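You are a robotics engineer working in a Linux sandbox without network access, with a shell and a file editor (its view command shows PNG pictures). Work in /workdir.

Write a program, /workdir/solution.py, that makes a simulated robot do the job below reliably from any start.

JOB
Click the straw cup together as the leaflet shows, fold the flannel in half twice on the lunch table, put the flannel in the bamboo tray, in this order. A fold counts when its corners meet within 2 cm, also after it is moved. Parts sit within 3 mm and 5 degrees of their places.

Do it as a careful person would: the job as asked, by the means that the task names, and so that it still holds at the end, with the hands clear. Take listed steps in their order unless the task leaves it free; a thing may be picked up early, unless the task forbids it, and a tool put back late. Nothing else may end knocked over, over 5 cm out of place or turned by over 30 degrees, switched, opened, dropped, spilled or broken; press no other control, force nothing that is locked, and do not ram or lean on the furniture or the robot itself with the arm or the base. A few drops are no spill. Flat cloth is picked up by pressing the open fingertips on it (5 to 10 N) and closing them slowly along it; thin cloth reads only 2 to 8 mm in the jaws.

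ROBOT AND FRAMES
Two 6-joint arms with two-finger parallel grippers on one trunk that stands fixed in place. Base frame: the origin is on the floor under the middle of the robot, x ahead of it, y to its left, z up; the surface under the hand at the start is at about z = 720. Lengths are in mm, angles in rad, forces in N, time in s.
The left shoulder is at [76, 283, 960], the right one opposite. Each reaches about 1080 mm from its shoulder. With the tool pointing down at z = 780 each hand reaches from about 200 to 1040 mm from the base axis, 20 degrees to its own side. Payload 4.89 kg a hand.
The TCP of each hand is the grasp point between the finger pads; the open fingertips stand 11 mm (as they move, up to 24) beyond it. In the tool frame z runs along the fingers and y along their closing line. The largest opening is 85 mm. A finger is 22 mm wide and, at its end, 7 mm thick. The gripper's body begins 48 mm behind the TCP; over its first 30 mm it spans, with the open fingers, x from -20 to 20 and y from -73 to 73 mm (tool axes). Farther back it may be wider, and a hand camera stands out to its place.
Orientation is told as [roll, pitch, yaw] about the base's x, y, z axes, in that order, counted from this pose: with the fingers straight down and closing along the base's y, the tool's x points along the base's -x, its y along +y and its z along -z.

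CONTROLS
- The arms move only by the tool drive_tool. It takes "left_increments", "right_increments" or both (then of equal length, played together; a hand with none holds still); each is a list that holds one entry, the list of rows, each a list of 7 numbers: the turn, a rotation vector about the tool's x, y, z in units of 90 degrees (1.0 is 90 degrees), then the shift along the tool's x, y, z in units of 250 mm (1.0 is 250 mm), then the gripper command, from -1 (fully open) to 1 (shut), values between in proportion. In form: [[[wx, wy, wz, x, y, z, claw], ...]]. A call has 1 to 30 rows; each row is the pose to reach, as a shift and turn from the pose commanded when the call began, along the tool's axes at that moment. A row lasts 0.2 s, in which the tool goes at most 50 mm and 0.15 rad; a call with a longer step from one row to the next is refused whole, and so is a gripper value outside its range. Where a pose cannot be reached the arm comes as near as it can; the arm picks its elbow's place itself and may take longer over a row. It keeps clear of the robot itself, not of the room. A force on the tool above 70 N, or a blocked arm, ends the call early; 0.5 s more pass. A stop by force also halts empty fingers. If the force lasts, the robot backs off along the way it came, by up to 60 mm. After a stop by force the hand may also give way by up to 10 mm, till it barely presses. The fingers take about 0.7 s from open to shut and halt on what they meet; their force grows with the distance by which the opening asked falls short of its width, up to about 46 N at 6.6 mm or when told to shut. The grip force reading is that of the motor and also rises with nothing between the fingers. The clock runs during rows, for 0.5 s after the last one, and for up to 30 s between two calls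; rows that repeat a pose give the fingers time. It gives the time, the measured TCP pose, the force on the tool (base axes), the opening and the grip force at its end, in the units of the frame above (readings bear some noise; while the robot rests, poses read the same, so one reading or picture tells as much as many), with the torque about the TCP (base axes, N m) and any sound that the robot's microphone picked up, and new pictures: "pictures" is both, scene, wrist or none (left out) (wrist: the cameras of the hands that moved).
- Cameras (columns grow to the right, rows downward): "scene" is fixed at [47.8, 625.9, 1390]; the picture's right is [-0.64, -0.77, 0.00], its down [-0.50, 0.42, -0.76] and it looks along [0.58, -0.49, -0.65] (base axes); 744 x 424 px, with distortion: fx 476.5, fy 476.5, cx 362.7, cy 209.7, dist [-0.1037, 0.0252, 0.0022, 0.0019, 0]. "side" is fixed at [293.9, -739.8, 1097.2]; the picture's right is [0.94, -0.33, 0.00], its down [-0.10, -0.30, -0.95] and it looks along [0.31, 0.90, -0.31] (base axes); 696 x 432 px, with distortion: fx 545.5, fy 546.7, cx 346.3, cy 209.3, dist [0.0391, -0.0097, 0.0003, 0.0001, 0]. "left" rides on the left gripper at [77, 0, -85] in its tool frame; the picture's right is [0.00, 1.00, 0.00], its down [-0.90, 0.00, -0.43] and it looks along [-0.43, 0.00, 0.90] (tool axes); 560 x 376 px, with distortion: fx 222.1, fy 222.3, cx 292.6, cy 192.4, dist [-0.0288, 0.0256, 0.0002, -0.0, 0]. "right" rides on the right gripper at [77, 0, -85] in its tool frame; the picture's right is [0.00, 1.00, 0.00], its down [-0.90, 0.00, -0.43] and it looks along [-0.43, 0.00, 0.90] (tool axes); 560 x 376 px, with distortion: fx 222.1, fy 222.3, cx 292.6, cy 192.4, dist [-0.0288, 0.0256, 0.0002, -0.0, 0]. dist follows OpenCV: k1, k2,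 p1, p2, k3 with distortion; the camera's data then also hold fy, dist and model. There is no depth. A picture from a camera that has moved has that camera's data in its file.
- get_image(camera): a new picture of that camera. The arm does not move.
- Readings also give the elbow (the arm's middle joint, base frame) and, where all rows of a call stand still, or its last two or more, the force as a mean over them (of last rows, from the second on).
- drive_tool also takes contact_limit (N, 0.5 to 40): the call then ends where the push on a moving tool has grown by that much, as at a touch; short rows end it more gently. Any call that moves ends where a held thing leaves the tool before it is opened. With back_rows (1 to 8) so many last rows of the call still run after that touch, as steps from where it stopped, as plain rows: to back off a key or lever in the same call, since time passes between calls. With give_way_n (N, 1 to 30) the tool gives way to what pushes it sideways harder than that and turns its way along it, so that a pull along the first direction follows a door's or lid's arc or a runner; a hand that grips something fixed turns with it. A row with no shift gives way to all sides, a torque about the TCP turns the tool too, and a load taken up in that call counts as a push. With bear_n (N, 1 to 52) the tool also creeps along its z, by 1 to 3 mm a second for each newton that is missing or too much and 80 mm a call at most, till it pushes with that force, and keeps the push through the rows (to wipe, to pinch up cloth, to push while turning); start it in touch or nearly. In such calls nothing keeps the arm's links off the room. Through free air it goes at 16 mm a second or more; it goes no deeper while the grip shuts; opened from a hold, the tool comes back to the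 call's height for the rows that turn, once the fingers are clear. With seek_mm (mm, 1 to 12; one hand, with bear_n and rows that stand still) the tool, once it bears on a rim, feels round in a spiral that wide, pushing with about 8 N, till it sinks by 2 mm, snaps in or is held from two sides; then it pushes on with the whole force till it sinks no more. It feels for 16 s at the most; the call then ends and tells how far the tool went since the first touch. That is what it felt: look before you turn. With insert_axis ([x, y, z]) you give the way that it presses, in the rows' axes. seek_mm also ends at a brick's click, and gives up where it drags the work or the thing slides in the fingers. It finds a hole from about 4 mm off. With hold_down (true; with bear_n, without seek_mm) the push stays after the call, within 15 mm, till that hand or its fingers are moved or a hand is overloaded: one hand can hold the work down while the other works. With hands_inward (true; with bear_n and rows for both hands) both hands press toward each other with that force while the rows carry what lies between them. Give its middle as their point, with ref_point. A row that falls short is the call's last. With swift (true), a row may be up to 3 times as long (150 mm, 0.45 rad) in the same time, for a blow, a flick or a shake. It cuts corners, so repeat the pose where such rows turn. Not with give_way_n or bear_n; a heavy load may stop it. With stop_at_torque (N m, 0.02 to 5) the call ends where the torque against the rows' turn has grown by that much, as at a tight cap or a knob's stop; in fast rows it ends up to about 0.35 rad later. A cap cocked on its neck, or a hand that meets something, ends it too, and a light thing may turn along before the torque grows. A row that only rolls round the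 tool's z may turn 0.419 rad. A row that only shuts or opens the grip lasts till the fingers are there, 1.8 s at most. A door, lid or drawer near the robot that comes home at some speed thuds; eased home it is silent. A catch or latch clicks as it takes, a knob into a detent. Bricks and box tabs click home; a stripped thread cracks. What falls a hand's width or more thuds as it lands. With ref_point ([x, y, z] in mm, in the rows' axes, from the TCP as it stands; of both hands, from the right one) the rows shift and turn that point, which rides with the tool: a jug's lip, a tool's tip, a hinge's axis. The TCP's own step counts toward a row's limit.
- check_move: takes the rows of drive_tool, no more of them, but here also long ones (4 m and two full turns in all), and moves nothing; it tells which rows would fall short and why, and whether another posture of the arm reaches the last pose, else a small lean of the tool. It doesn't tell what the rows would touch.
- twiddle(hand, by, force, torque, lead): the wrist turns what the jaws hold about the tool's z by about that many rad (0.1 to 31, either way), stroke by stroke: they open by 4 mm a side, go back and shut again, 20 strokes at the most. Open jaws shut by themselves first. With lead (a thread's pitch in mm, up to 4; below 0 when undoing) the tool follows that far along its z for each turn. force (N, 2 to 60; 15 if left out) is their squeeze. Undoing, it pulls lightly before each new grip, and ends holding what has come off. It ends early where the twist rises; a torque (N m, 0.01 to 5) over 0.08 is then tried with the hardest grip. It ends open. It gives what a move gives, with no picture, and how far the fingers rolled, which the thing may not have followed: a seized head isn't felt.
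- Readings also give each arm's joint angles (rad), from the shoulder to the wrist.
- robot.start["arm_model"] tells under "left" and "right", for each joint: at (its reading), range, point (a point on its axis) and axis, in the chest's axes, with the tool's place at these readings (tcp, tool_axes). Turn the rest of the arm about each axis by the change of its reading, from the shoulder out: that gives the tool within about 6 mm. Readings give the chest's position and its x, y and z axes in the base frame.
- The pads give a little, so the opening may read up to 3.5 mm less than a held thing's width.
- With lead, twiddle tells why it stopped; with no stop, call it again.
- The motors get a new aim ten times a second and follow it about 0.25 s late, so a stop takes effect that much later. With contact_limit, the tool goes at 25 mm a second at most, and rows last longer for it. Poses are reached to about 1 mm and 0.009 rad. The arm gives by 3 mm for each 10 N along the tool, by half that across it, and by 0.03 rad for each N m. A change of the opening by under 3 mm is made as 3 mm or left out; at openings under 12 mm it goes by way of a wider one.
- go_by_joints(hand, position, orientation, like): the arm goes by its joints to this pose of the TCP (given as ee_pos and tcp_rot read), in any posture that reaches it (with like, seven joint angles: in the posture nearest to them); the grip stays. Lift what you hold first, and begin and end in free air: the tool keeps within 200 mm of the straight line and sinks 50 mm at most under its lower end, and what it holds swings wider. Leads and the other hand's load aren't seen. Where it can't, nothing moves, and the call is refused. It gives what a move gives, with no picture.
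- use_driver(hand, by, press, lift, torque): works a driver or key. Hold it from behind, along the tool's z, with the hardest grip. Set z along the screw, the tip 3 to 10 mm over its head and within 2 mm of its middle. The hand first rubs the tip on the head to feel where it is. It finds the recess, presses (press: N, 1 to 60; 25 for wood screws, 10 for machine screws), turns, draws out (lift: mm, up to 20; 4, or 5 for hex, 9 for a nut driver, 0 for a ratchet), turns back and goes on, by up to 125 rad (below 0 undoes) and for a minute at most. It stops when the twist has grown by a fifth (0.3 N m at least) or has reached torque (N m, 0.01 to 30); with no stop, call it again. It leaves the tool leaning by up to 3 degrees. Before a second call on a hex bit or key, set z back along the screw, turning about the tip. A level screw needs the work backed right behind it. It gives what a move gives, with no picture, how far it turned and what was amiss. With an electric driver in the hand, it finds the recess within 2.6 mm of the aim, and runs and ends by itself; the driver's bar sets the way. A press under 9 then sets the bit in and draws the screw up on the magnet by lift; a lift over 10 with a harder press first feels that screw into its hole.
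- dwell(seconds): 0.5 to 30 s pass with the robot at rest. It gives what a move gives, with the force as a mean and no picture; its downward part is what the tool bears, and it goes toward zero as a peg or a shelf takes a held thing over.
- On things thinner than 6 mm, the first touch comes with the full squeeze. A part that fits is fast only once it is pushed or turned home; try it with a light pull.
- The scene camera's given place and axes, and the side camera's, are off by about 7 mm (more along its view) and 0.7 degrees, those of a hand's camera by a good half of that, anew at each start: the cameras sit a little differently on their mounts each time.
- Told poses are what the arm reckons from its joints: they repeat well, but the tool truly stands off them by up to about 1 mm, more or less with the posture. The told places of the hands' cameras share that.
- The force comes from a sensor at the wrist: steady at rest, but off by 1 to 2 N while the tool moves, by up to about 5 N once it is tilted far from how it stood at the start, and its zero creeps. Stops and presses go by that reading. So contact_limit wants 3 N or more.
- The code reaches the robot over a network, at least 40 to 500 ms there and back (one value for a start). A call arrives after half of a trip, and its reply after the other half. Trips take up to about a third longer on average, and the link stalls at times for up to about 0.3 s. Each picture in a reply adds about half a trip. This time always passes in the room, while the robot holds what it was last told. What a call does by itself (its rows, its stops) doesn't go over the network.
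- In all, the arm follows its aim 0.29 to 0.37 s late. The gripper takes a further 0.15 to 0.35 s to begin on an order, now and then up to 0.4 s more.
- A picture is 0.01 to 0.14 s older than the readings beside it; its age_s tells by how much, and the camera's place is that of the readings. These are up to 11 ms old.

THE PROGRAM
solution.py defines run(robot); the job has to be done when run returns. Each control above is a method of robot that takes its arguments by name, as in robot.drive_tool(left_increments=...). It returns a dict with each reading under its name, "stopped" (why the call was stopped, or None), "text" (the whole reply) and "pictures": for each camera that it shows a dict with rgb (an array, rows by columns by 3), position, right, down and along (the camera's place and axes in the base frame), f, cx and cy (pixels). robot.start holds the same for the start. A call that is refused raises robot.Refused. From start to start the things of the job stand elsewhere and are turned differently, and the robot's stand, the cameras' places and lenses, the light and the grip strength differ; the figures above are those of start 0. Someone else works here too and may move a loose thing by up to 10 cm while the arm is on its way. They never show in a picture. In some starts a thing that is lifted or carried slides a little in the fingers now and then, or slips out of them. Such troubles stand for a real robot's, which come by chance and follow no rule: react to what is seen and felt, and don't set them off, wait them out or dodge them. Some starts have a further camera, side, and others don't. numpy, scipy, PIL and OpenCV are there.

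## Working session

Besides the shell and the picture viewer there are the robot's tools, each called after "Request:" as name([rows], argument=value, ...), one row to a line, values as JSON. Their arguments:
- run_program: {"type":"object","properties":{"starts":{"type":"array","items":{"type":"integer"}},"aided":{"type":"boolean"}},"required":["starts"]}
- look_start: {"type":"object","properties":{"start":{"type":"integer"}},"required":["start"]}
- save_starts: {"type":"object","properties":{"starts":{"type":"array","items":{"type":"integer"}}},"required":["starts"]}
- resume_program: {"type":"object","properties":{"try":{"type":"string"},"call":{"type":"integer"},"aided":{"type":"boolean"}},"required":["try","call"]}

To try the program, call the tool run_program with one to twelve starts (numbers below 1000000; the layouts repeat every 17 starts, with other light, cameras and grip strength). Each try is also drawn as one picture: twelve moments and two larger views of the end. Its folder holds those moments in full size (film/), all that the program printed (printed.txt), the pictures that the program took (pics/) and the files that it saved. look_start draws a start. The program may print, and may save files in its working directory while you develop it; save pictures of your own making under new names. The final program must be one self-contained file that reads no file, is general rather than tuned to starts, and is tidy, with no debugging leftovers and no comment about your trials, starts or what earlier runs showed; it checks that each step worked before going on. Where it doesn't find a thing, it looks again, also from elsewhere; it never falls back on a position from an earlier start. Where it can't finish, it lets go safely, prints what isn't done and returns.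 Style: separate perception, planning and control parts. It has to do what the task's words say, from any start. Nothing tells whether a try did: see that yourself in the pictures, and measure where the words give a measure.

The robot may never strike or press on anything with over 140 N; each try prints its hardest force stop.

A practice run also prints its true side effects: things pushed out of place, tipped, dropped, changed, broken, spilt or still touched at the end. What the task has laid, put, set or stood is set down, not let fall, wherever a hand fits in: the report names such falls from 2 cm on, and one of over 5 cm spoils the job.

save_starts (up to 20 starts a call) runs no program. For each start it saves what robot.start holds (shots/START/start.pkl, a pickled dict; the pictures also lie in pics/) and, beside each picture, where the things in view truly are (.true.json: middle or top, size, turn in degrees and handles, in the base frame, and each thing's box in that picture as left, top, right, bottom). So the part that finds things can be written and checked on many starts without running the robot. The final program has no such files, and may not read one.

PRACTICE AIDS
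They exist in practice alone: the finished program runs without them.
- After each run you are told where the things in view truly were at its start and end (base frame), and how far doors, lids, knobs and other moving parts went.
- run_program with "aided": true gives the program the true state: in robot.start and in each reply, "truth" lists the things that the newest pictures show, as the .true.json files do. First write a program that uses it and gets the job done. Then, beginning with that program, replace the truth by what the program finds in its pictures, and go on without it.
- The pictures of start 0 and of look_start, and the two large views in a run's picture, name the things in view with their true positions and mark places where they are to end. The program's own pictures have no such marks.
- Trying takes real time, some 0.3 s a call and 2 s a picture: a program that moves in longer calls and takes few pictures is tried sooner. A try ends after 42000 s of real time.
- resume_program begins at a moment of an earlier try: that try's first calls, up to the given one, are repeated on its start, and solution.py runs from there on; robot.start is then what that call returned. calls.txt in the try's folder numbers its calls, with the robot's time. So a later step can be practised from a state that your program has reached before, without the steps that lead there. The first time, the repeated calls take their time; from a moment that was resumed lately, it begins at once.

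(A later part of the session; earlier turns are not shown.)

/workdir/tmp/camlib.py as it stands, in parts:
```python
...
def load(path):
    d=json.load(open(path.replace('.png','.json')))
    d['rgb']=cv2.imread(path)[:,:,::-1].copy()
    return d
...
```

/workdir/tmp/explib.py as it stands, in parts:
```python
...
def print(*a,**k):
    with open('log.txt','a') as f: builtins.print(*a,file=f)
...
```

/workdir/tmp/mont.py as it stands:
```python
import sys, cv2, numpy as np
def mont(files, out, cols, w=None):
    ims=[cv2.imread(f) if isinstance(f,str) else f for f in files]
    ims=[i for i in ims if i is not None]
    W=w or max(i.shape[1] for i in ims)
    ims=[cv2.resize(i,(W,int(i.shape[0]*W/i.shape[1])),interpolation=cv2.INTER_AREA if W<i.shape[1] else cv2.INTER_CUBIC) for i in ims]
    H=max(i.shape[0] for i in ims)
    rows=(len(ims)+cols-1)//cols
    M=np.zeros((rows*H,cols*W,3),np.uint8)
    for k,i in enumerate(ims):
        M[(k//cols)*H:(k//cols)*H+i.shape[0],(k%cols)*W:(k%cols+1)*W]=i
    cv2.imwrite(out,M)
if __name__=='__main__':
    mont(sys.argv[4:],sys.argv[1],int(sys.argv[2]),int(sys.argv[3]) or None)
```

Request:
run_program(starts=[0,2,3,4,5,6,7,8,9,10,11,13], aided=true)

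```text
start 0: the program ran to its end; ended at 169 s after 48 calls; force stops 0; side effects: none; picture: runs/014_start0/film.png
truly, at the start (base frame, mm): two-handled cup holder middle [649.0, -45.0, 756.0], turned -11.0 degrees; white cup liner middle [646.0, -169.0, 773.0], turned -93.0 degrees; purple name band middle [639.0, -264.0, 735.0], turned -93.0 degrees; blue straw middle [644.0, -342.0, 790.0], turned -93.0 degrees; yellow cup lid middle [556.0, -168.0, 742.0], turned -93.0 degrees; pink mouthpiece middle [548.0, -252.0, 743.0], turned -93.0 degrees; green straw cover middle [549.0, -322.0, 762.0], turned -93.0 degrees; flannel middle [595.0, 195.0, 738.0], its own corners [[499.0, 207.0, 723.0], [582.0, 133.0, 723.0], [771.0, 226.0, 723.0], [561.0, 301.0, 725.0]], 38% lying open; lunch table top [750.0, 100.0, 720.0], turned 180.0 degrees; cloth tray top [519.0, 421.0, 725.0], turned -70.0 degrees; bamboo tray middle [519.0, 421.0, 729.0], turned -70.0 degrees; cup parts board middle [598.0, -245.0, 742.0], turned -93.0 degrees; straw cup leaflet middle [914.0, 163.0, 853.0], turned -75.0 degrees
truly, at the end (base frame, mm): two-handled cup holder middle [445.0, -420.0, 756.0], turned -89.0 degrees; white cup liner middle [646.0, -169.0, 773.0], turned -93.0 degrees; purple name band middle [639.0, -264.0, 735.0], turned -93.0 degrees; blue straw middle [644.0, -342.0, 790.0], turned -93.0 degrees; yellow cup lid middle [556.0, -168.0, 742.0], turned -93.0 degrees; pink mouthpiece middle [548.0, -252.0, 743.0], turned -93.0 degrees; green straw cover middle [549.0, -322.0, 762.0], turned -93.0 degrees; flannel middle [518.0, 414.0, 737.0], its own corners [[437.0, 471.0, 728.0], [439.0, 481.0, 735.0], [447.0, 466.0, 749.0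], [461.0, 467.0, 728.0]], 28% lying open; lunch table top [750.0, 100.0, 720.0], turned 180.0 degrees; cloth tray top [519.0, 421.0, 725.0], turned -70.0 degrees; bamboo tray middle [519.0, 421.0, 729.0], turned -70.0 degrees; cup parts board middle [598.0, -245.0, 742.0], turned -93.0 degrees

start 2: the program ran to its end; ended at 156 s after 48 calls; force stops 0; side effects: none; picture: runs/014_start2/film.png
truly, at the start (base frame, mm): two-handled cup holder middle [623.0, -55.0, 756.0], turned -2.0 degrees; white cup liner middle [590.0, -217.0, 773.0], turned -90.0 degrees; purple name band middle [587.0, -313.0, 735.0], turned -90.0 degrees; blue straw middle [595.0, -390.0, 790.0], turned -90.0 degrees; yellow cup lid middle [500.0, -220.0, 742.0], turned -90.0 degrees; pink mouthpiece middle [495.0, -305.0, 743.0], turned -90.0 degrees; green straw cover middle [500.0, -375.0, 762.0], turned -90.0 degrees; flannel middle [545.0, 143.0, 740.0], its own corners [[450.0, 157.0, 723.0], [532.0, 83.0, 723.0], [719.0, 177.0, 723.0], [507.0, 241.0, 757.0]], 35% lying open; lunch table top [700.0, 50.0, 720.0], turned -180.0 degrees; cloth tray top [563.0, 322.0, 725.0], turned -93.0 degrees; straw cup leaflet middle [868.0, 147.0, 853.0], turned -104.0 degrees; bamboo tray middle [563.0, 322.0, 729.0], turned -93.0 degrees; cup parts board middle [545.0, -295.0, 742.0], turned -90.0 degrees
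truly, at the end (base frame, mm): two-handled cup holder middle [395.0, -471.0, 756.0], turned -89.0 degrees; white cup liner middle [593.0, -220.0, 773.0], turned -93.0 degrees; purple name band middle [587.0, -313.0, 735.0], turned -90.0 degrees; blue straw middle [595.0, -390.0, 790.0], turned -90.0 degrees; yellow cup lid middle [500.0, -220.0, 742.0], turned -90.0 degrees; pink mouthpiece middle [495.0, -305.0, 743.0], turned -90.0 degrees; green straw cover middle [500.0, -375.0, 762.0], turned -90.0 degrees; flannel middle [554.0, 317.0, 739.0], its own corners [[512.0, 405.0, 730.0], [519.0, 408.0, 739.0], [510.0, 391.0, 750.0], [521.0, 393.0, 728.0]], 26% lying open; lunch table top [700.0, 50.0, 720.0], turned -180.0 degrees; cloth tray top [563.0, 322.0, 725.0], turned -93.0 degrees; bamboo tray middle [563.0, 322.0, 729.0], turned -93.0 degrees; cup parts board middle [545.0, -295.0, 742.0], turned -90.0 degrees; straw cup leaflet middle [868.0, 147.0, 853.0], turned -104.0 degrees

start 3: the program ran to its end; ended at 150 s after 48 calls; force stops 0; side effects: none; picture: runs/014_start3/film.png
truly, at the start (base frame, mm): two-handled cup holder middle [764.0, -62.0, 756.0], turned -139.0 degrees; white cup liner middle [761.0, -222.0, 773.0], turned -95.0 degrees; purple name band middle [750.0, -317.0, 735.0], turned -95.0 degrees; blue straw middle [752.0, -395.0, 790.0], turned -95.0 degrees; yellow cup lid middle [671.0, -218.0, 742.0], turned -95.0 degrees; pink mouthpiece middle [659.0, -302.0, 743.0], turned -95.0 degrees; green straw cover middle [658.0, -372.0, 762.0], turned -95.0 degrees; flannel middle [695.0, 145.0, 738.0], its own corners [[599.0, 157.0, 723.0], [682.0, 83.0, 723.0], [871.0, 176.0, 723.0], [661.0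, 251.0, 725.0]], 38% lying open; lunch table top [850.0, 50.0, 720.0], turned 180.0 degrees; cloth tray top [612.0, 354.0, 725.0], turned -65.0 degrees; cup parts board middle [710.0, -296.0, 742.0], turned -95.0 degrees; bamboo tray middle [612.0, 354.0, 729.0], turned -65.0 degrees
truly, at the end (base frame, mm): two-handled cup holder middle [545.0, -471.0, 756.0], turned -90.0 degrees; white cup liner middle [761.0, -222.0, 773.0], turned -95.0 degrees; purple name band middle [750.0, -317.0, 735.0], turned -95.0 degrees; blue straw middle [752.0, -395.0, 790.0], turned -95.0 degrees; yellow cup lid middle [671.0, -218.0, 742.0], turned -95.0 degrees; pink mouthpiece middle [659.0, -302.0, 743.0], turned -95.0 degrees; green straw cover middle [658.0, -372.0, 762.0], turned -95.0 degrees; flannel middle [599.0, 343.0, 737.0], its own corners [[525.0, 407.0, 730.0], [527.0, 412.0, 735.0], [529.0, 399.0, 748.0], [529.0, 396.0, 728.0]], 26% lying open; lunch table top [850.0, 50.0, 720.0], turned 180.0 degrees; cloth tray top [612.0, 354.0, 725.0], turned -65.0 degrees; bamboo tray middle [612.0, 354.0, 729.0], turned -65.0 degrees; cup parts board middle [710.0, -296.0, 742.0], turned -95.0 degrees

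start 4: the program ran to its end; ended at 164 s after 48 calls; force stops 0; side effects: none; picture: runs/014_start4/film.png
truly, at the start (base frame, mm): two-handled cup holder middle [733.0, -114.0, 756.0], turned 162.0 degrees; white cup liner middle [740.0, -267.0, 773.0], turned -90.0 degrees; purple name band middle [737.0, -363.0, 735.0], turned -90.0 degrees; blue straw middle [745.0, -440.0, 790.0], turned -90.0 degrees; yellow cup lid middle [650.0, -270.0, 742.0], turned -90.0 degrees; pink mouthpiece middle [586.0, -273.0, 728.0], turned -20.0 degrees; green straw cover middle [650.0, -425.0, 762.0], turned -90.0 degrees; flannel middle [695.0, 95.0, 738.0], its own corners [[599.0, 107.0, 723.0], [682.0, 33.0, 723.0], [871.0, 127.0, 723.0], [661.0, 202.0, 725.0]], 38% lying open; lunch table top [850.0, 0.0, 720.0], turned -180.0 degrees; cloth tray top [611.0, 342.0, 725.0], turned -60.0 degrees; cup parts board middle [695.0, -345.0, 742.0], turned -90.0 degrees; bamboo tray middle [611.0, 342.0, 729.0], turned -60.0 degrees
truly, at the end (base frame, mm): two-handled cup holder middle [545.0, -520.0, 756.0], turned 90.0 degrees; white cup liner middle [740.0, -267.0, 773.0], turned -90.0 degrees; purple name band middle [737.0, -363.0, 735.0], turned -90.0 degrees; blue straw middle [745.0, -440.0, 790.0], turned -90.0 degrees; yellow cup lid middle [650.0, -270.0, 742.0], turned -90.0 degrees; pink mouthpiece middle [586.0, -273.0, 728.0], turned -20.0 degrees; green straw cover middle [650.0, -425.0, 762.0], turned -90.0 degrees; flannel middle [603.0, 335.0, 737.0], its own corners [[522.0, 393.0, 731.0], [526.0, 396.0, 738.0], [528.0, 381.0, 750.0], [528.0, 386.0, 728.0]], 27% lying open; lunch table top [850.0, 0.0, 720.0], turned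 -180.0 degrees; cloth tray top [611.0, 342.0, 725.0], turned -60.0 degrees; bamboo tray middle [611.0, 342.0, 729.0], turned -60.0 degrees; cup parts board middle [695.0, -345.0, 742.0], turned -90.0 degrees

start 5: the program ran to its end; ended at 138 s after 48 calls; force stops 0; side effects: none; picture: runs/014_start5/film.png
truly, at the start (base frame, mm): two-handled cup holder middle [703.0, -32.0, 756.0], turned 85.0 degrees; white cup liner middle [746.0, -168.0, 773.0], turned -94.0 degrees; purple name band middle [736.0, -263.0, 735.0], turned -94.0 degrees; blue straw middle [739.0, -341.0, 790.0], turned -94.0 degrees; yellow cup lid middle [656.0, -165.0, 742.0], turned -94.0 degrees; pink mouthpiece middle [645.0, -249.0, 743.0], turned -94.0 degrees; green straw cover middle [645.0, -319.0, 762.0], turned -94.0 degrees; flannel middle [696.0, 194.0, 739.0], its own corners [[600.0, 207.0, 723.0], [682.0, 133.0, 723.0], [871.0, 224.0, 723.0], [663.0, 288.0, 757.0]], 36% lying open; lunch table top [850.0, 100.0, 720.0], turned 180.0 degrees; cloth tray top [705.0, 381.0, 725.0], turned -86.0 degrees; bamboo tray middle [705.0, 381.0, 729.0], turned -86.0 degrees; cup parts board middle [696.0, -243.0, 742.0], turned -94.0 degrees
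truly, at the end (base frame, mm): two-handled cup holder middle [544.0, -420.0, 756.0], turned 89.0 degrees; white cup liner middle [747.0, -170.0, 773.0], turned -95.0 degrees; purple name band middle [736.0, -263.0, 735.0], turned -94.0 degrees; blue straw middle [739.0, -341.0, 790.0], turned -94.0 degrees; yellow cup lid middle [656.0, -165.0, 742.0], turned -94.0 degrees; pink mouthpiece middle [645.0, -249.0, 743.0], turned -94.0 degrees; green straw cover middle [645.0, -319.0, 762.0], turned -94.0 degrees; flannel middle [702.0, 372.0, 737.0], its own corners [[648.0, 447.0, 732.0], [651.0, 456.0, 736.0], [637.0, 442.0, 744.0], [652.0, 441.0, 728.0]], 27% lying open; lunch table top [850.0, 100.0, 720.0], turned 180.0 degrees; cloth tray top [705.0, 381.0, 725.0], turned -86.0 degrees; bamboo tray middle [705.0, 381.0, 729.0], turned -86.0 degrees; cup parts board middle [696.0, -243.0, 742.0], turned -94.0 degrees; straw cup leaflet middle [1005.0, 68.0, 853.0], turned -102.0 degrees

start 6: the program ran to its end; ended at 154 s after 48 calls; force stops 0; side effects: none; picture: runs/014_start6/film.png
truly, at the start (base frame, mm): two-handled cup holder middle [713.0, -18.0, 756.0], turned 83.0 degrees; white cup liner middle [745.0, -167.0, 773.0], turned -84.0 degrees; purple name band middle [751.0, -263.0, 735.0], turned -84.0 degrees; blue straw middle [767.0, -339.0, 790.0], turned -84.0 degrees; yellow cup lid middle [656.0, -179.0, 742.0], turned -84.0 degrees; pink mouthpiece middle [577.0, -191.0, 728.0], turned -60.0 degrees; green straw cover middle [671.0, -333.0, 762.0], turned -84.0 degrees; flannel middle [695.0, 195.0, 738.0], its own corners [[599.0, 207.0, 723.0], [682.0, 133.0, 723.0], [871.0, 226.0, 723.0], [665.0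, 300.0, 724.0]], 37% lying open; lunch table top [850.0, 100.0, 720.0], turned -180.0 degrees; cloth tray top [651.0, 407.0, 725.0], turned -83.0 degrees; bamboo tray middle [651.0, 407.0, 729.0], turned -83.0 degrees; cup parts board middle [708.0, -249.0, 742.0], turned -84.0 degrees
truly, at the end (base frame, mm): two-handled cup holder middle [545.0, -420.0, 756.0], turned 90.0 degrees; white cup liner middle [745.0, -167.0, 773.0], turned -84.0 degrees; purple name band middle [751.0, -263.0, 735.0], turned -84.0 degrees; blue straw middle [767.0, -339.0, 790.0], turned -84.0 degrees; yellow cup lid middle [656.0, -179.0, 742.0], turned -84.0 degrees; pink mouthpiece middle [577.0, -191.0, 728.0], turned -60.0 degrees; green straw cover middle [671.0, -333.0, 762.0], turned -84.0 degrees; flannel middle [642.0, 405.0, 737.0], its own corners [[582.0, 482.0, 732.0], [582.0, 484.0, 738.0], [582.0, 466.0, 747.0], [587.0, 475.0, 728.0]], 26% lying open; lunch table top [850.0, 100.0, 720.0], turned -180.0 degrees; cloth tray top [651.0, 407.0, 725.0], turned -83.0 degrees; bamboo tray middle [651.0, 407.0, 729.0], turned -83.0 degrees; cup parts board middle [708.0, -249.0, 742.0], turned -84.0 degrees

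start 7: the program ran to its end; ended at 167 s after 48 calls; force stops 0; side effects: none; picture: runs/014_start7/film.png
truly, at the start (base frame, mm): two-handled cup holder middle [690.0, -163.0, 756.0], turned 174.0 degrees; white cup liner middle [690.0, -317.0, 773.0], turned -90.0 degrees; purple name band middle [731.0, -418.0, 734.0], turned -90.0 degrees; blue straw middle [695.0, -490.0, 790.0], turned -90.0 degrees; yellow cup lid middle [600.0, -320.0, 742.0], turned -90.0 degrees; pink mouthpiece middle [755.0, -325.0, 728.0], turned -67.0 degrees; green straw cover middle [600.0, -475.0, 762.0], turned -90.0 degrees; flannel middle [646.0, 38.0, 741.0], its own corners [[523.0, 43.0, 729.0], [632.0, -13.0, 723.0], [795.0, 11.0, 724.0], [627.0, 156.0, 728.0]], 34% lying open; lunch table top [800.0, -50.0, 720.0], turned 180.0 degrees; cloth tray top [647.0, 211.0, 725.0], turned -79.0 degrees; bamboo tray middle [647.0, 211.0, 729.0], turned -79.0 degrees; cup parts board middle [645.0, -395.0, 742.0], turned -90.0 degrees
truly, at the end (base frame, mm): two-handled cup holder middle [495.0, -570.0, 756.0], turned 90.0 degrees; white cup liner middle [690.0, -317.0, 773.0], turned -90.0 degrees; purple name band middle [731.0, -418.0, 734.0], turned -90.0 degrees; blue straw middle [695.0, -490.0, 790.0], turned -90.0 degrees; yellow cup lid middle [600.0, -320.0, 742.0], turned -90.0 degrees; pink mouthpiece middle [755.0, -325.0, 728.0], turned -67.0 degrees; green straw cover middle [600.0, -475.0, 762.0], turned -90.0 degrees; flannel middle [634.0, 200.0, 739.0], its own corners [[597.0, 288.0, 728.0], [586.0, 292.0, 728.0], [585.0, 281.0, 743.0], [609.0, 272.0, 728.0]], 28% lying open; lunch table top [800.0, -50.0, 720.0],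 turned 180.0 degrees; cloth tray top [647.0, 211.0, 725.0], turned -78.0 degrees; bamboo tray middle [647.0, 211.0, 729.0], turned -78.0 degrees; cup parts board middle [645.0, -395.0, 742.0], turned -90.0 degrees

start 8: the program ran to its end; ended at 150 s after 48 calls; force stops 0; side effects: none; picture: runs/014_start8/film.png
truly, at the start (base frame, mm): two-handled cup holder middle [749.0, 29.0, 756.0], turned -30.0 degrees; white cup liner middle [738.0, -119.0, 773.0], turned -91.0 degrees; purple name band middle [734.0, -215.0, 735.0], turned -91.0 degrees; blue straw middle [742.0, -292.0, 790.0], turned -91.0 degrees; yellow cup lid middle [648.0, -121.0, 742.0], turned -91.0 degrees; pink mouthpiece middle [642.0, -206.0, 743.0], turned -91.0 degrees; green straw cover middle [647.0, -276.0, 762.0], turned -91.0 degrees; flannel middle [696.0, 244.0, 739.0], its own corners [[599.0, 256.0, 723.0], [682.0, 183.0, 723.0], [871.0, 275.0, 723.0], [661.0, 351.0, 725.0]], 38% lying open; lunch table top [850.0, 150.0, 720.0], turned 180.0 degrees; cloth tray top [711.0, 452.0, 725.0], turned -101.0 degrees; cup parts board middle [693.0, -196.0, 742.0], turned -91.0 degrees; bamboo tray middle [711.0, 452.0, 729.0], turned -101.0 degrees
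truly, at the end (base frame, mm): two-handled cup holder middle [546.0, -370.0, 756.0], turned -90.0 degrees; white cup liner middle [681.0, -174.0, 758.0], turned -25.0 degrees; purple name band middle [734.0, -215.0, 735.0], turned -91.0 degrees; blue straw middle [741.0, -292.0, 790.0], turned -91.0 degrees; yellow cup lid middle [645.0, -119.0, 742.0], turned -92.0 degrees; pink mouthpiece middle [616.0, -188.0, 735.0], turned -104.0 degrees; green straw cover middle [647.0, -276.0, 762.0], turned -91.0 degrees; flannel middle [704.0, 444.0, 739.0], its own corners [[680.0, 544.0, 728.0], [696.0, 541.0, 746.0], [685.0, 523.0, 748.0], [693.0, 532.0, 728.0]], 27% lying open; lunch table top [850.0, 150.0, 720.0], turned 180.0 degrees; cloth tray top [711.0, 452.0, 725.0], turned -101.0 degrees; bamboo tray middle [711.0, 452.0, 729.0], turned -101.0 degrees; cup parts board middle [693.0, -196.0, 742.0], turned -91.0 degrees; straw cup leaflet middle [1020.0, 261.0, 853.0], turned -108.0 degrees

start 9: the program ran to its end; ended at 159 s after 50 calls; force stops 0; side effects: none; picture: runs/014_start9/film.png
truly, at the start (base frame, mm): two-handled cup holder middle [707.0, -201.0, 756.0], turned -3.0 degrees; white cup liner middle [687.0, -318.0, 773.0], turned -92.0 degrees; purple name band middle [681.0, -414.0, 735.0], turned -92.0 degrees; blue straw middle [686.0, -491.0, 790.0], turned -92.0 degrees; yellow cup lid middle [597.0, -318.0, 742.0], turned -92.0 degrees; pink mouthpiece middle [589.0, -402.0, 743.0], turned -92.0 degrees; green straw cover middle [592.0, -472.0, 762.0], turned -92.0 degrees; flannel middle [645.0, 45.0, 738.0], its own corners [[549.0, 57.0, 723.0], [632.0, -17.0, 723.0], [821.0, 77.0, 723.0], [611.0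, 152.0, 725.0]], 38% lying open; lunch table top [800.0, -50.0, 720.0], turned -180.0 degrees; cloth tray top [546.0, 285.0, 725.0], turned -93.0 degrees; cup parts board middle [640.0, -394.0, 742.0], turned -92.0 degrees; bamboo tray middle [546.0, 285.0, 729.0], turned -93.0 degrees; straw cup leaflet middle [978.0, 37.0, 853.0], turned -90.0 degrees
truly, at the end (base frame, mm): two-handled cup holder middle [494.0, -569.0, 756.0], turned -90.0 degrees; white cup liner middle [687.0, -318.0, 773.0], turned -92.0 degrees; purple name band middle [681.0, -414.0, 735.0], turned -92.0 degrees; blue straw middle [686.0, -491.0, 790.0], turned -92.0 degrees; yellow cup lid middle [597.0, -318.0, 742.0], turned -92.0 degrees; pink mouthpiece middle [589.0, -402.0, 743.0], turned -92.0 degrees; green straw cover middle [592.0, -472.0, 762.0], turned -92.0 degrees; flannel middle [540.0, 281.0, 738.0], its own corners [[484.0, 364.0, 728.0], [495.0, 367.0, 737.0], [489.0, 351.0, 750.0], [502.0, 357.0, 728.0]], 27% lying open; lunch table top [800.0, -50.0, 720.0], turned -180.0 degrees; cloth tray top [546.0, 285.0, 725.0], turned -93.0 degrees; bamboo tray middle [546.0, 285.0, 729.0], turned -93.0 degrees; cup parts board middle [640.0, -394.0, 742.0], turned -92.0 degrees

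start 10: the program ran to its end; ended at 168 s after 48 calls; force stops 0; side effects: none; picture: runs/014_start10/film.png
truly, at the start (base frame, mm): two-handled cup holder middle [752.0, -77.0, 756.0], turned -5.0 degrees; white cup liner middle [800.0, -220.0, 769.0], turned 107.0 degrees; purple name band middle [737.0, -313.0, 735.0], turned -90.0 degrees; blue straw middle [745.0, -390.0, 790.0], turned -90.0 degrees; yellow cup lid middle [650.0, -220.0, 742.0], turned -90.0 degrees; pink mouthpiece middle [645.0, -305.0, 743.0], turned -90.0 degrees; green straw cover middle [650.0, -375.0, 762.0], turned -90.0 degrees; flannel middle [695.0, 145.0, 739.0], its own corners [[599.0, 156.0, 723.0], [682.0, 83.0, 723.0], [870.0, 173.0, 723.0], [658.0, 243.0, 744.0]], 37% lying open; lunch table top [850.0, 50.0, 720.0], turned 180.0 degrees; cloth tray top [637.0, 355.0, 725.0], turned -103.0 degrees; cup parts board middle [695.0, -295.0, 742.0], turned -90.0 degrees; bamboo tray middle [637.0, 355.0, 729.0], turned -103.0 degrees
truly, at the end (base frame, mm): two-handled cup holder middle [545.0, -470.0, 756.0], turned -90.0 degrees; white cup liner middle [800.0, -220.0, 769.0], turned 107.0 degrees; purple name band middle [737.0, -313.0, 735.0], turned -90.0 degrees; blue straw middle [745.0, -390.0, 790.0], turned -90.0 degrees; yellow cup lid middle [650.0, -220.0, 742.0], turned -90.0 degrees; pink mouthpiece middle [645.0, -305.0, 743.0], turned -90.0 degrees; green straw cover middle [650.0, -375.0, 762.0], turned -90.0 degrees; flannel middle [626.0, 353.0, 737.0], its own corners [[606.0, 451.0, 728.0], [603.0, 449.0, 737.0], [593.0, 438.0, 748.0], [602.0, 433.0, 728.0]], 28% lying open; lunch table top [850.0, 50.0, 720.0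], turned 180.0 degrees; cloth tray top [637.0, 355.0, 725.0], turned -103.0 degrees; bamboo tray middle [637.0, 355.0, 729.0], turned -103.0 degrees; cup parts board middle [695.0, -295.0, 742.0], turned -90.0 degrees

start 11: the program ran to its end; ended at 144 s after 48 calls; force stops 0; side effects: none; picture: runs/014_start11/film.png
truly, at the start (base frame, mm): two-handled cup holder middle [714.0, -121.0, 756.0], turned 93.0 degrees; white cup liner middle [740.0, -267.0, 773.0], turned -90.0 degrees; purple name band middle [737.0, -363.0, 735.0], turned -90.0 degrees; blue straw middle [745.0, -440.0, 790.0], turned -90.0 degrees; yellow cup lid middle [650.0, -270.0, 742.0], turned -90.0 degrees; pink mouthpiece middle [645.0, -355.0, 743.0], turned -90.0 degrees; green straw cover middle [650.0, -425.0, 762.0], turned -90.0 degrees; flannel middle [695.0, 95.0, 738.0], its own corners [[599.0, 107.0, 723.0], [682.0, 33.0, 723.0], [871.0, 127.0, 723.0], [661.0, 202.0, 725.0]], 38% lying open; lunch table top [850.0, 0.0, 720.0], turned -180.0 degrees; cloth tray top [718.0, 350.0, 725.0], turned -112.0 degrees; bamboo tray middle [718.0, 350.0, 729.0], turned -112.0 degrees; cup parts board middle [695.0, -345.0, 742.0], turned -90.0 degrees
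truly, at the end (base frame, mm): two-handled cup holder middle [545.0, -520.0, 756.0], turned 90.0 degrees; white cup liner middle [742.0, -270.0, 773.0], turned -92.0 degrees; purple name band middle [737.0, -363.0, 735.0], turned -90.0 degrees; blue straw middle [745.0, -440.0, 790.0], turned -90.0 degrees; yellow cup lid middle [650.0, -270.0, 742.0], turned -90.0 degrees; pink mouthpiece middle [645.0, -355.0, 743.0], turned -90.0 degrees; green straw cover middle [650.0, -425.0, 762.0], turned -90.0 degrees; flannel middle [708.0, 348.0, 739.0], its own corners [[716.0, 443.0, 728.0], [722.0, 442.0, 741.0], [704.0, 433.0, 751.0], [702.0, 438.0, 728.0]], 26% lying open; lunch table top [850.0, 0.0, 720.0], turned -180.0 degrees; cloth tray top [718.0, 350.0, 725.0], turned -112.0 degrees; bamboo tray middle [718.0, 350.0, 729.0], turned -112.0 degrees; cup parts board middle [695.0, -345.0, 742.0], turned -90.0 degrees

start 13: the program ran to its end; ended at 158 s after 48 calls; force stops 0; side effects: none; picture: runs/014_start13/film.png
truly, at the start (base frame, mm): two-handled cup holder middle [603.0, -72.0, 756.0], turned 84.0 degrees; white cup liner middle [640.0, -217.0, 773.0], turned -90.0 degrees; purple name band middle [637.0, -313.0, 735.0], turned -90.0 degrees; blue straw middle [645.0, -390.0, 790.0], turned -90.0 degrees; yellow cup lid middle [550.0, -220.0, 742.0], turned -90.0 degrees; pink mouthpiece middle [545.0, -305.0, 743.0], turned -90.0 degrees; green straw cover middle [550.0, -375.0, 762.0], turned -90.0 degrees; flannel middle [595.0, 145.0, 738.0], its own corners [[499.0, 157.0, 723.0], [582.0, 83.0, 723.0], [771.0, 176.0, 723.0], [561.0, 251.0, 725.0]], 38% lying open; lunch table top [750.0, 50.0, 720.0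], turned 180.0 degrees; cloth tray top [535.0, 386.0, 725.0], turned -96.0 degrees; bamboo tray middle [535.0, 386.0, 729.0], turned -96.0 degrees; cup parts board middle [595.0, -295.0, 742.0], turned -90.0 degrees; straw cup leaflet middle [922.0, -15.0, 853.0], turned -89.0 degrees
truly, at the end (base frame, mm): two-handled cup holder middle [445.0, -470.0, 756.0], turned 91.0 degrees; white cup liner middle [640.0, -217.0, 773.0], turned -90.0 degrees; purple name band middle [637.0, -313.0, 735.0], turned -90.0 degrees; blue straw middle [645.0, -390.0, 790.0], turned -90.0 degrees; yellow cup lid middle [550.0, -220.0, 742.0], turned -90.0 degrees; pink mouthpiece middle [545.0, -305.0, 743.0], turned -90.0 degrees; green straw cover middle [550.0, -375.0, 762.0], turned -90.0 degrees; flannel middle [526.0, 385.0, 740.0], its own corners [[489.0, 479.0, 728.0], [489.0, 474.0, 739.0], [482.0, 452.0, 751.0], [497.0, 467.0, 728.0]], 26% lying open; lunch table top [750.0, 50.0, 720.0], turned 180.0 degrees; cloth tray top [535.0, 386.0, 725.0], turned -96.0 degrees; bamboo tray middle [535.0, 386.0, 729.0], turned -96.0 degrees; cup parts board middle [595.0, -295.0, 742.0], turned -90.0 degrees
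```

```bash
cd /workdir; for s in 0 2 3 4 5 6 7 8 9 10 11 13; do echo "== $s $(grep -c 'out of reach' runs/014_start$s/log.txt) $(grep ^soft runs/014_start$s/log.txt | sed -E 's/.* g ([0-9.]+) ([0-9.]+).*/\1 \2/' | tr '\n' '|')"; grep -E "^(SIDES|FOLD|TABLE|TRAY|SCOOP|   at)" runs/014_start$s/log.txt; done
```

```text
== 0 0 63.9 2.8|56.1 8.3|
SIDES [289. 292. 279. 283.] 734.0 600
FOLD1 0 60 30 [(17, 7), (10, 5)] 755.0 0.5 921
FOLD2 th 60 h 10 goff 45 d [-10.0, 8.0, 8.0, 0.0] g [-3.0, 4.0, 16.0, 0.0] max 26 781.0 0.27 1135
SCOOP 736.4 10.8 [793. 798. 755. 754.]
TRAY back 0 H 35 d [4.0, 21.0, 12.0, 0.0] g [13.0, 16.0, 21.0, 0.0] max 26 759.0 0.28 1397
   at [-6.  3.] [0. 0.] [749. 735. 728. 728.]
== 2 0 63.9 2.7|57.6 6.6|
SIDES [289. 293. 283. 285.] 731.0 531
FOLD1 0 80 45 [(8, 5), (4, 4)] 748.0 0.47 826
FOLD2 th 60 h 10 goff 45 d [-15.0, 1.0, 4.0, 0.0] g [-3.0, -4.0, 9.0, 0.0] max 22 777.0 0.26 1006
SCOOP 736.0 10.4 [803. 807. 766. 760.]
TRAY back 20 H 35 d [-3.0, 15.0, 12.0, 0.0] g [11.0, 3.0, 10.0, 0.0] max 19 765.0 0.26 1245
   at [-5.  9.] [0. 0.] [750. 739. 730. 728.]
== 3 0 63.6 2.0|55.6 7.5|
SIDES [287. 292. 278. 283.] 734.0 535
FOLD1 0 80 30 [(4, 11), (0, 11)] 743.0 0.51 805
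FOLD2 th 60 h 10 goff 45 d [-3.0, 10.0, 11.0, 0.0] g [2.0, -1.0, 4.0, 0.0] max 14 750.0 0.27 978
SCOOP 736.6 10.4 [807. 776. 768. 764.]
TRAY back 35 H 35 d [3.0, 15.0, 12.0, 0.0] g [-1.0, -5.0, -1.0, 0.0] max 16 760.0 0.26 1196
   at [-4. 16.] [0. 0.] [748. 735. 730. 728.]
== 4 0 61.9 3.0|55.5 6.6|
SIDES [289. 291. 285. 283.] 732.0 611
FOLD1 1 60 30 [(6, 5), (-2, 5)] 754.0 0.49 927
FOLD2 th 60 h 10 goff 45 d [-11.0, 5.0, 5.0, 0.0] g [2.0, -2.0, 5.0, 0.0] max 16 761.0 0.26 1138
SCOOP 736.1 9.9 [806. 810. 773. 766.]
TRAY back 50 H 35 d [-4.0, 10.0, 9.0, 0.0] g [2.0, -3.0, 2.0, 0.0] max 15 757.0 0.27 1409
   at [-2. 10.] [0. 0.] [750. 738. 731. 728.]
== 5 0 63.9 2.7|57.7 6.6|
SIDES [284. 291. 263. 284.] 746.0 506
FOLD1 1 80 45 [(2, 3), (-6, 4)] 738.0 0.52 786
FOLD2 th 60 h 10 goff 45 d [-11.0, 8.0, 4.0, 0.0] g [4.0, -6.0, 2.0, 0.0] max 21 753.0 0.28 949
SCOOP 736.5 10.8 [795. 773. 760. 755.]
TRAY back 0 H 35 d [2.0, 15.0, 6.0, 0.0] g [15.0, -0.0, 4.0, 0.0] max 20 759.0 0.27 1131
   at [-9.  4.] [0. 0.] [744. 736. 732. 728.]
== 6 0 64.1 2.3|65.9 0.7|
SIDES [285. 291. 286. 283.] 733.0 545
FOLD1 1 30 30 [(9, 9), (5, 6)] 753.0 0.47 841
FOLD2 th 60 h 10 goff 45 d [-11.0, 5.0, 8.0, 0.0] g [1.0, 1.0, 8.0, 0.0] max 20 761.0 0.27 1032
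SCOOP 736.0 11.9 [804. 780. 764. 758.]
TRAY back 20 H 35 d [-8.0, 10.0, 8.0, 0.0] g [6.0, 4.0, 4.0, 0.0] max 18 754.0 0.26 1242
   at [-1.  9.] [0. 0.] [747. 738. 732. 728.]
== 7 0 63.8 2.9|57.4 6.9|
SIDES [293. 291. 295. 282.] 729.0 642
FOLD1 0 60 30 [(19, 3), (44, 6)] 753.0 0.46 979
FOLD2 th 60 h 10 goff 45 d [-11.0, 9.0, 5.0, 0.0] g [22.0, 23.0, 17.0, 0.0] max 24 759.0 0.29 1176
SCOOP 736.1 8.7 [810. 774. 767. 761.]
TRAY back 35 H 35 d [14.0, 24.0, 18.0, 0.0] g [22.0, 18.0, 8.0, 0.0] max 30 761.0 0.28 1420
   at [-8. 15.] [0. 0.] [743. 728. 728. 728.]
== 8 4 63.8 3.0|58.1 7.5|
SIDES [285. 291. 284. 283.] 733.0 601
FOLD1 0 80 45 [(16, 0), (-2, 3)] 750.0 0.48 880
FOLD2 th 60 h 10 goff 45 d [-20.0, 3.0, 1.0, 0.0] g [5.0, 3.0, 15.0, 0.0] max 23 769.0 0.26 1053
SCOOP 737.2 10.3 [796. 806. 771. 766.]
TRAY back 50 H 35 d [-10.0, 9.0, 9.0, 0.0] g [6.0, -1.0, 15.0, 0.0] max 22 777.0 0.27 1293
   at [-9.  5.] [0. 0.] [748. 746. 728. 728.]
== 9 0 63.9 2.3|58.4 8.1|
SIDES [288. 292. 284. 283.] 731.0 560
FOLD1 0 80 30 [(17, 3), (1, 4)] 750.0 0.49 860
FOLD2 th 60 h 10 goff 45 d [-17.0, -0.0, 3.0, 0.0] g [4.0, 2.0, 17.0, 0.0] max 24 770.0 0.26 1031
SCOOP 736.3 12.4 [795. 794. 756. 757.]
TRAY back 0 H 35 d [-7.0, 10.0, 6.0, 0.0] g [13.0, 8.0, 18.0, 0.0] max 19 763.0 0.27 1260
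   at [-4.  6.] [0. 0.] [750. 737. 728. 728.]
== 10 0 63.5 1.9|56.8 5.7|
SIDES [288. 293. 278. 287.] 733.0 601
FOLD1 1 60 30 [(1, 12), (-1, 7)] 739.0 0.51 908
FOLD2 th 60 h 10 goff 45 d [-11.0, 3.0, 10.0, 0.0] g [3.0, -0.0, 1.0, 0.0] max 21 760.0 0.27 1102
SCOOP 736.8 9.6 [804. 805. 766. 760.]
TRAY back 20 H 35 d [3.0, 16.0, 18.0, 0.0] g [10.0, 3.0, 0.0, 0.0] max 18 756.0 0.28 1353
   at [-4. 10.] [0. 0.] [748. 737. 728. 728.]
== 11 0 63.6 2.2|57.3 6.9|
SIDES [290. 291. 281. 283.] 732.0 509
FOLD1 1 80 45 [(-3, 7), (-6, 6)] 750.0 0.47 802
FOLD2 th 60 h 10 goff 45 d [-11.0, 8.0, 7.0, 0.0] g [-4.0, -10.0, -4.0, 0.0] max 20 769.0 0.24 975
SCOOP 736.8 11.2 [808. 809. 767. 761.]
TRAY back 35 H 35 d [-4.0, 11.0, 10.0, 0.0] g [-4.0, -17.0, -11.0, 0.0] max 20 769.0 0.26 1192
   at [-6.  9.] [0. 0.] [751. 741. 728. 728.]
== 13 0 63.9 2.7|55.5 8.1|
SIDES [286. 291. 283. 283.] 733.0 614
FOLD1 1 30 30 [(38, 4), (29, 7)] 751.0 0.48 920
FOLD2 th 60 h 10 goff 45 d [-19.0, 3.0, 6.0, 0.0] g [26.0, 31.0, 39.0, 0.0] max 40 762.0 0.25 1122
SCOOP 736.2 11.1 [797. 786. 765. 777.]
TRAY back 50 H 35 d [-16.0, 6.0, 11.0, 0.0] g [13.0, 9.0, 9.0, 0.0] max 28 774.0 0.26 1406
   at [-2.  9.] [0. 0.] [751. 739. 728. 728.]
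```

```bash
cd /workdir; python3 tmp/mont.py tmp/a.png 4 420 $(for s in 0 1 2 3 4 5 6 7 8 9 10 11 12 13 14 15; do echo shots/$s/pics/000_right.png; done); python3 - <<'EOF'
import pickle,numpy as np
for s in range(17):
    d=pickle.load(open(f'shots/{s}/start.pkl','rb'))
    print(s,d['left_ee_pos'],d['left_tcp_rot'],d['right_ee_pos'],d['right_tcp_rot'],list(d['pictures']), d['chest position'])
print([k for k in d]); print({k:v for k,v in d['pictures']['right'].items() if k!='rgb'})
EOF
```

```text
0 [648.5, 355.4, 968.9] [0.0, -0.002, 0.0] [607.9, -242.9, 1029.6] [0.0, 0.0, 0.0] ['scene', 'right', 'left', 'side'] [0.1, 0.1, 960.1]
1 [690.1, 389.9, 1032.8] [0.0, 0.0, -0.002] [532.6, -174.8, 1060.6] [0.0, 0.0, -0.002] ['scene', 'right', 'left', 'side'] [-0.2, -0.1, 960.2]
2 [692.9, 251.3, 1015.5] [0.0, 0.0, 0.0] [525.2, -195.8, 1070.4] [0.002, 0.0, 0.0] ['scene', 'right', 'left', 'side'] [0.0, 0.1, 960.0]
3 [523.5, 200.7, 1021.5] [0.0, 0.0, -0.002] [672.4, -337.0, 999.0] [0.0, 0.0, 0.0] ['scene', 'right', 'left', 'side'] [0.1, 0.2, 960.0]
4 [534.2, 170.1, 1072.8] [0.0, 0.0, 0.0] [501.5, -318.5, 1026.5] [0.0, 0.0, 0.0] ['scene', 'right', 'left', 'side'] [-0.0, -0.1, 960.0]
5 [598.5, 271.7, 980.2] [0.0, 0.0, -0.002] [613.3, -237.2, 1026.2] [0.0, 0.0, -0.002] ['scene', 'right', 'left', 'side'] [0.0, -0.1, 959.9]
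6 [610.4, 347.5, 1032.9] [0.0, 0.0, 0.0] [525.4, -195.6, 1079.4] [0.0, -0.002, 0.002] ['scene', 'right', 'left', 'side'] [0.0, -0.2, 960.1]
7 [720.2, 251.5, 977.6] [0.0, 0.0, -0.002] [637.8, -470.4, 1037.7] [0.0, 0.0, -0.001] ['scene', 'right', 'left', 'side'] [0.1, 0.1, 960.1]
8 [521.7, 324.3, 1059.2] [0.0, 0.0, 0.0] [593.3, -218.6, 1076.7] [-0.002, 0.002, 0.0] ['scene', 'right', 'left', 'side'] [0.2, 0.1, 960.0]
9 [629.2, 116.0, 1003.7] [0.0, 0.0, 0.0] [518.4, -397.9, 994.4] [0.0, 0.0, 0.0] ['scene', 'right', 'left', 'side'] [-0.1, -0.1, 959.9]
10 [513.9, 224.8, 994.1] [0.0, -0.002, 0.001] [634.3, -263.1, 1040.6] [0.0, -0.002, -0.002] ['scene', 'right', 'left', 'side'] [-0.0, 0.0, 960.0]
11 [668.2, 271.5, 998.7] [0.0, 0.0, -0.001] [546.2, -294.0, 1032.1] [0.0, 0.0, 0.0] ['scene', 'right', 'left', 'side'] [0.1, -0.1, 960.1]
12 [578.6, 300.5, 1002.4] [0.0, 0.0, -0.002] [534.8, -167.2, 1064.5] [0.002, -0.002, 0.0] ['scene', 'right', 'left', 'side'] [0.0, 0.1, 960.1]
13 [700.4, 269.1, 978.9] [-0.002, 0.001, -0.002] [521.8, -204.6, 1053.9] [0.0, 0.0, 0.0] ['scene', 'right', 'left', 'side'] [0.1, -0.0, 960.0]
14 [533.8, 172.8, 1074.5] [0.0, 0.0, 0.001] [545.9, -324.3, 1039.5] [0.0, 0.0, 0.0] ['scene', 'right', 'left', 'side'] [-0.0, 0.0, 960.1]
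15 [677.3, 271.6, 1049.3] [0.0, 0.002, 0.0] [592.5, -167.8, 1001.7] [0.0, 0.0, -0.002] ['scene', 'right', 'left', 'side'] [-0.0, -0.0, 960.1]
16 [599.1, 196.3, 991.0] [0.0, 0.0, 0.0] [372.2, -637.6, 1037.0] [0.0, 0.002, 0.003] ['scene', 'right', 'left', 'side'] [-0.1, 0.2, 960.1]
['stopped', 'text', 'time_s', 'left_ee_pos', 'left_tcp_rot', 'left_contact_force', 'left_ft_torque', 'left_finger_gap', 'left_grip_force', 'left_joint angles', 'left_elbow', 'right_ee_pos', 'right_tcp_rot', 'right_contact_force', 'right_ft_torque', 'right_finger_gap', 'right_grip_force', 'right_joint angles', 'right_elbow', 'chest position', 'chest axes', 'pictures', 'arm_model']
{'position': array([ 295.9, -638.7, 1121.8]), 'right': array([-3.1e-03,  1.0e+00, -1.0e-04]), 'down': array([0.9034, 0.0028, 0.4288]), 'along': array([ 0.4288,  0.0013, -0.9034]), 'f': 222.1, 'cx': 292.6, 'cy': 192.4, 'fy': 222.3, 'dist': array([-0.0288,  0.0256,  0.0002, -0.    ,  0.    ]), 'model': 'radial', 'age_s': 0.019}
```

View /workdir/tmp/a.png

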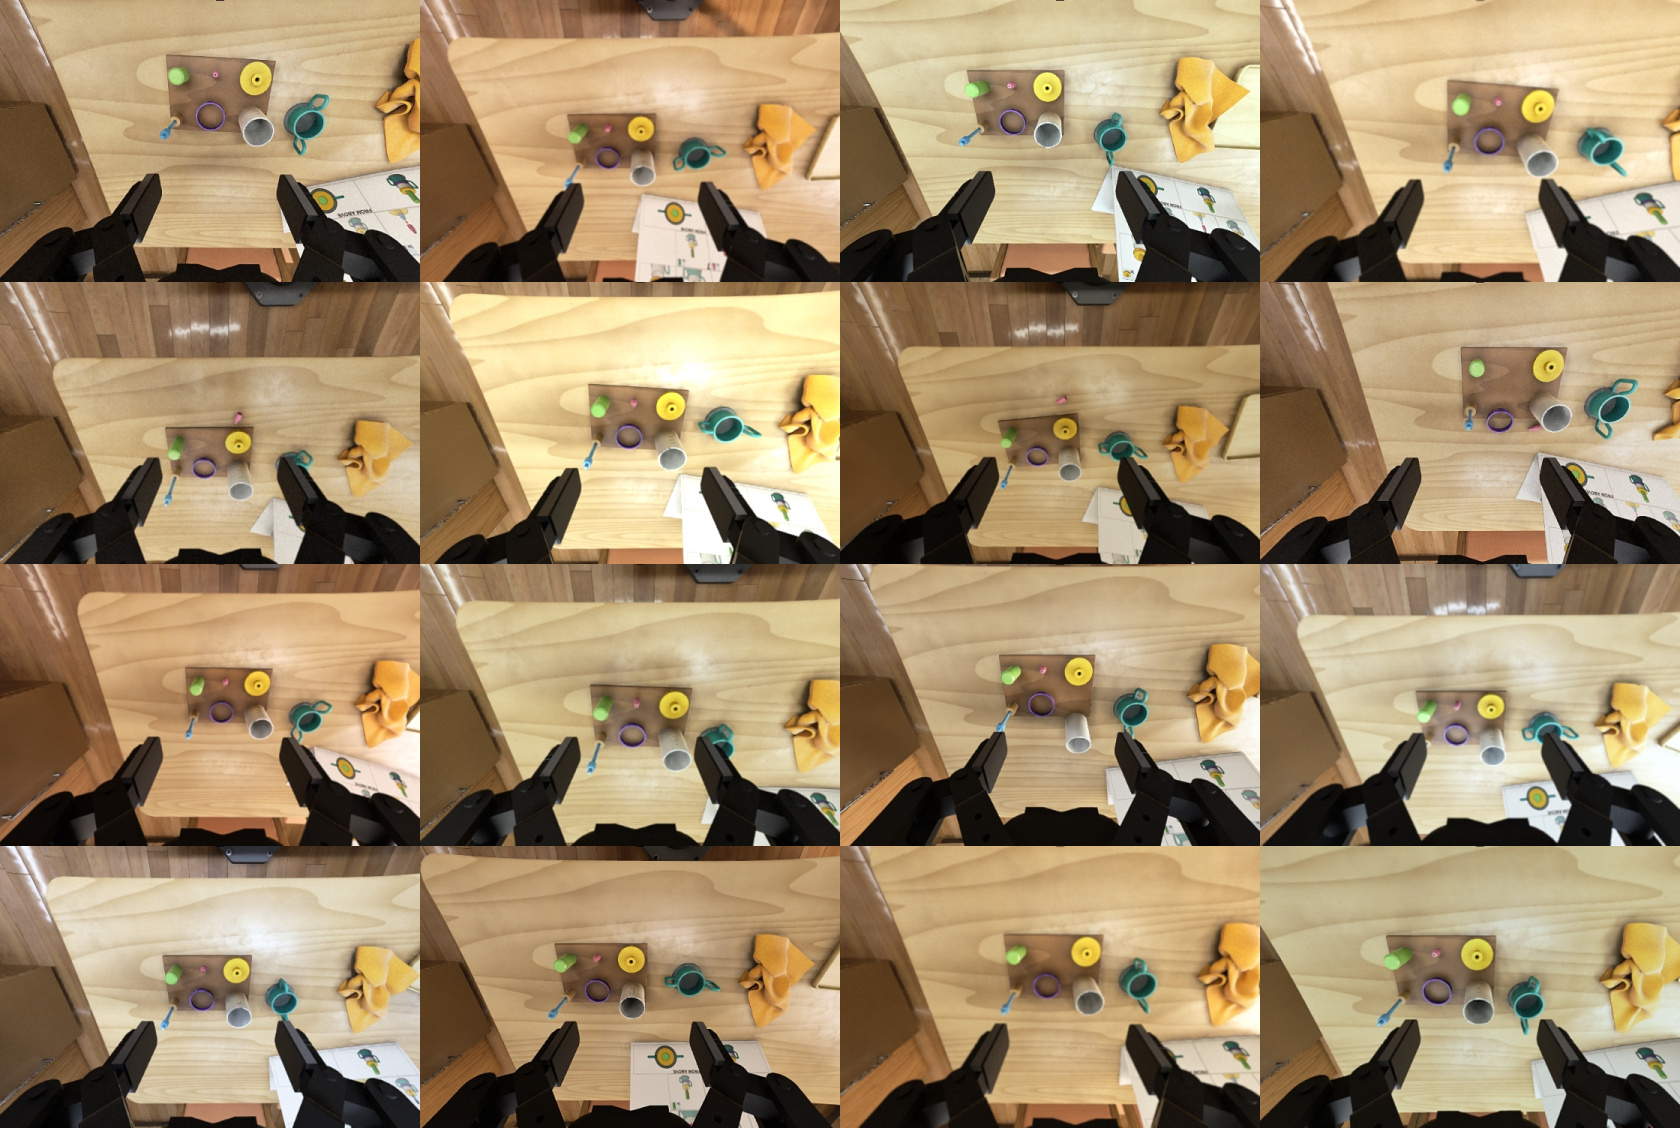

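```bash
cd /workdir; ls runs/014_start3/pics | grep png | tr '\n' ' '; grep -n -E "grip|gap" runs/004_start13/printed.txt | head -3 | cut -c1-200; grep -E "^(grip|=====)" runs/004_start13/printed.txt | sed -E 's/.* g ([0-9.]+) ([0-9.]+).*/\1 \2/' | tr '\n' '|'
```

```text
000_left.png 000_right.png 000_scene.png 000_side.png 001_right.png 004_right.png 008_right.png 008_scene.png 016_left.png 016_scene.png 018_right.png 023_right.png 024_left.png 029_left.png 035_left.png 035_right.png 035_scene.png 043_scene.png 048_left.png 048_right.png 048_scene.png 049_left.png 053_left.png 054_left.png 055_left.png 057_left.png 057_scene.png 058_left.png 062_left.png 063_left.png 065_left.png 065_scene.png 5:grip r [640.0, -217.0, 812.7] > [640.3, -216.7, 812.7] [0.0, 0.0, 0.0] F [0.7, 0.2, -0.9] g 60.0 35.6  5.7 12 
24:grip r [637.0, -313.0, 746.4] > [637.7, -313.9, 746.1] [-0.002, 0.0, -1.051] F [1.0, 0.7, 0.2] g 66.9 36.2  31.6 11 
43:grip r [550.0, -220.0, 766.2] > [550.4, -220.2, 766.4] [-0.002, -0.002, 0.004] F [0.6, -0.3, 0.0] g 21.9 35.8  59.3 10 
===== liner 84.66369709254012|60.0 35.6|===== band 18.38613050983759|66.9 36.2|===== lid 38.223636743200274|21.9 35.8|===== blue 121.96090444387569|15.9 36.3|===== mouth 25.9772172996156|14.7 35.7|===== cover 63.347161489737694|28.8 35.8|
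```

```bash
cd /workdir; P=runs/014_start3/pics; Q=runs/014_start5/pics; python3 tmp/mont.py tmp/a.png 3 560 $P/016_left.png $P/035_left.png $P/048_left.png $P/057_left.png $P/065_left.png $P/004_right.png $Q/016_left.png $Q/048_left.png $Q/065_left.png
```

```text
[ WARN:0@0.063] global loadsave.cpp:275 findDecoder imread_('runs/014_start5/pics/065_left.png'): can't open/read file: check file path/integrity
```

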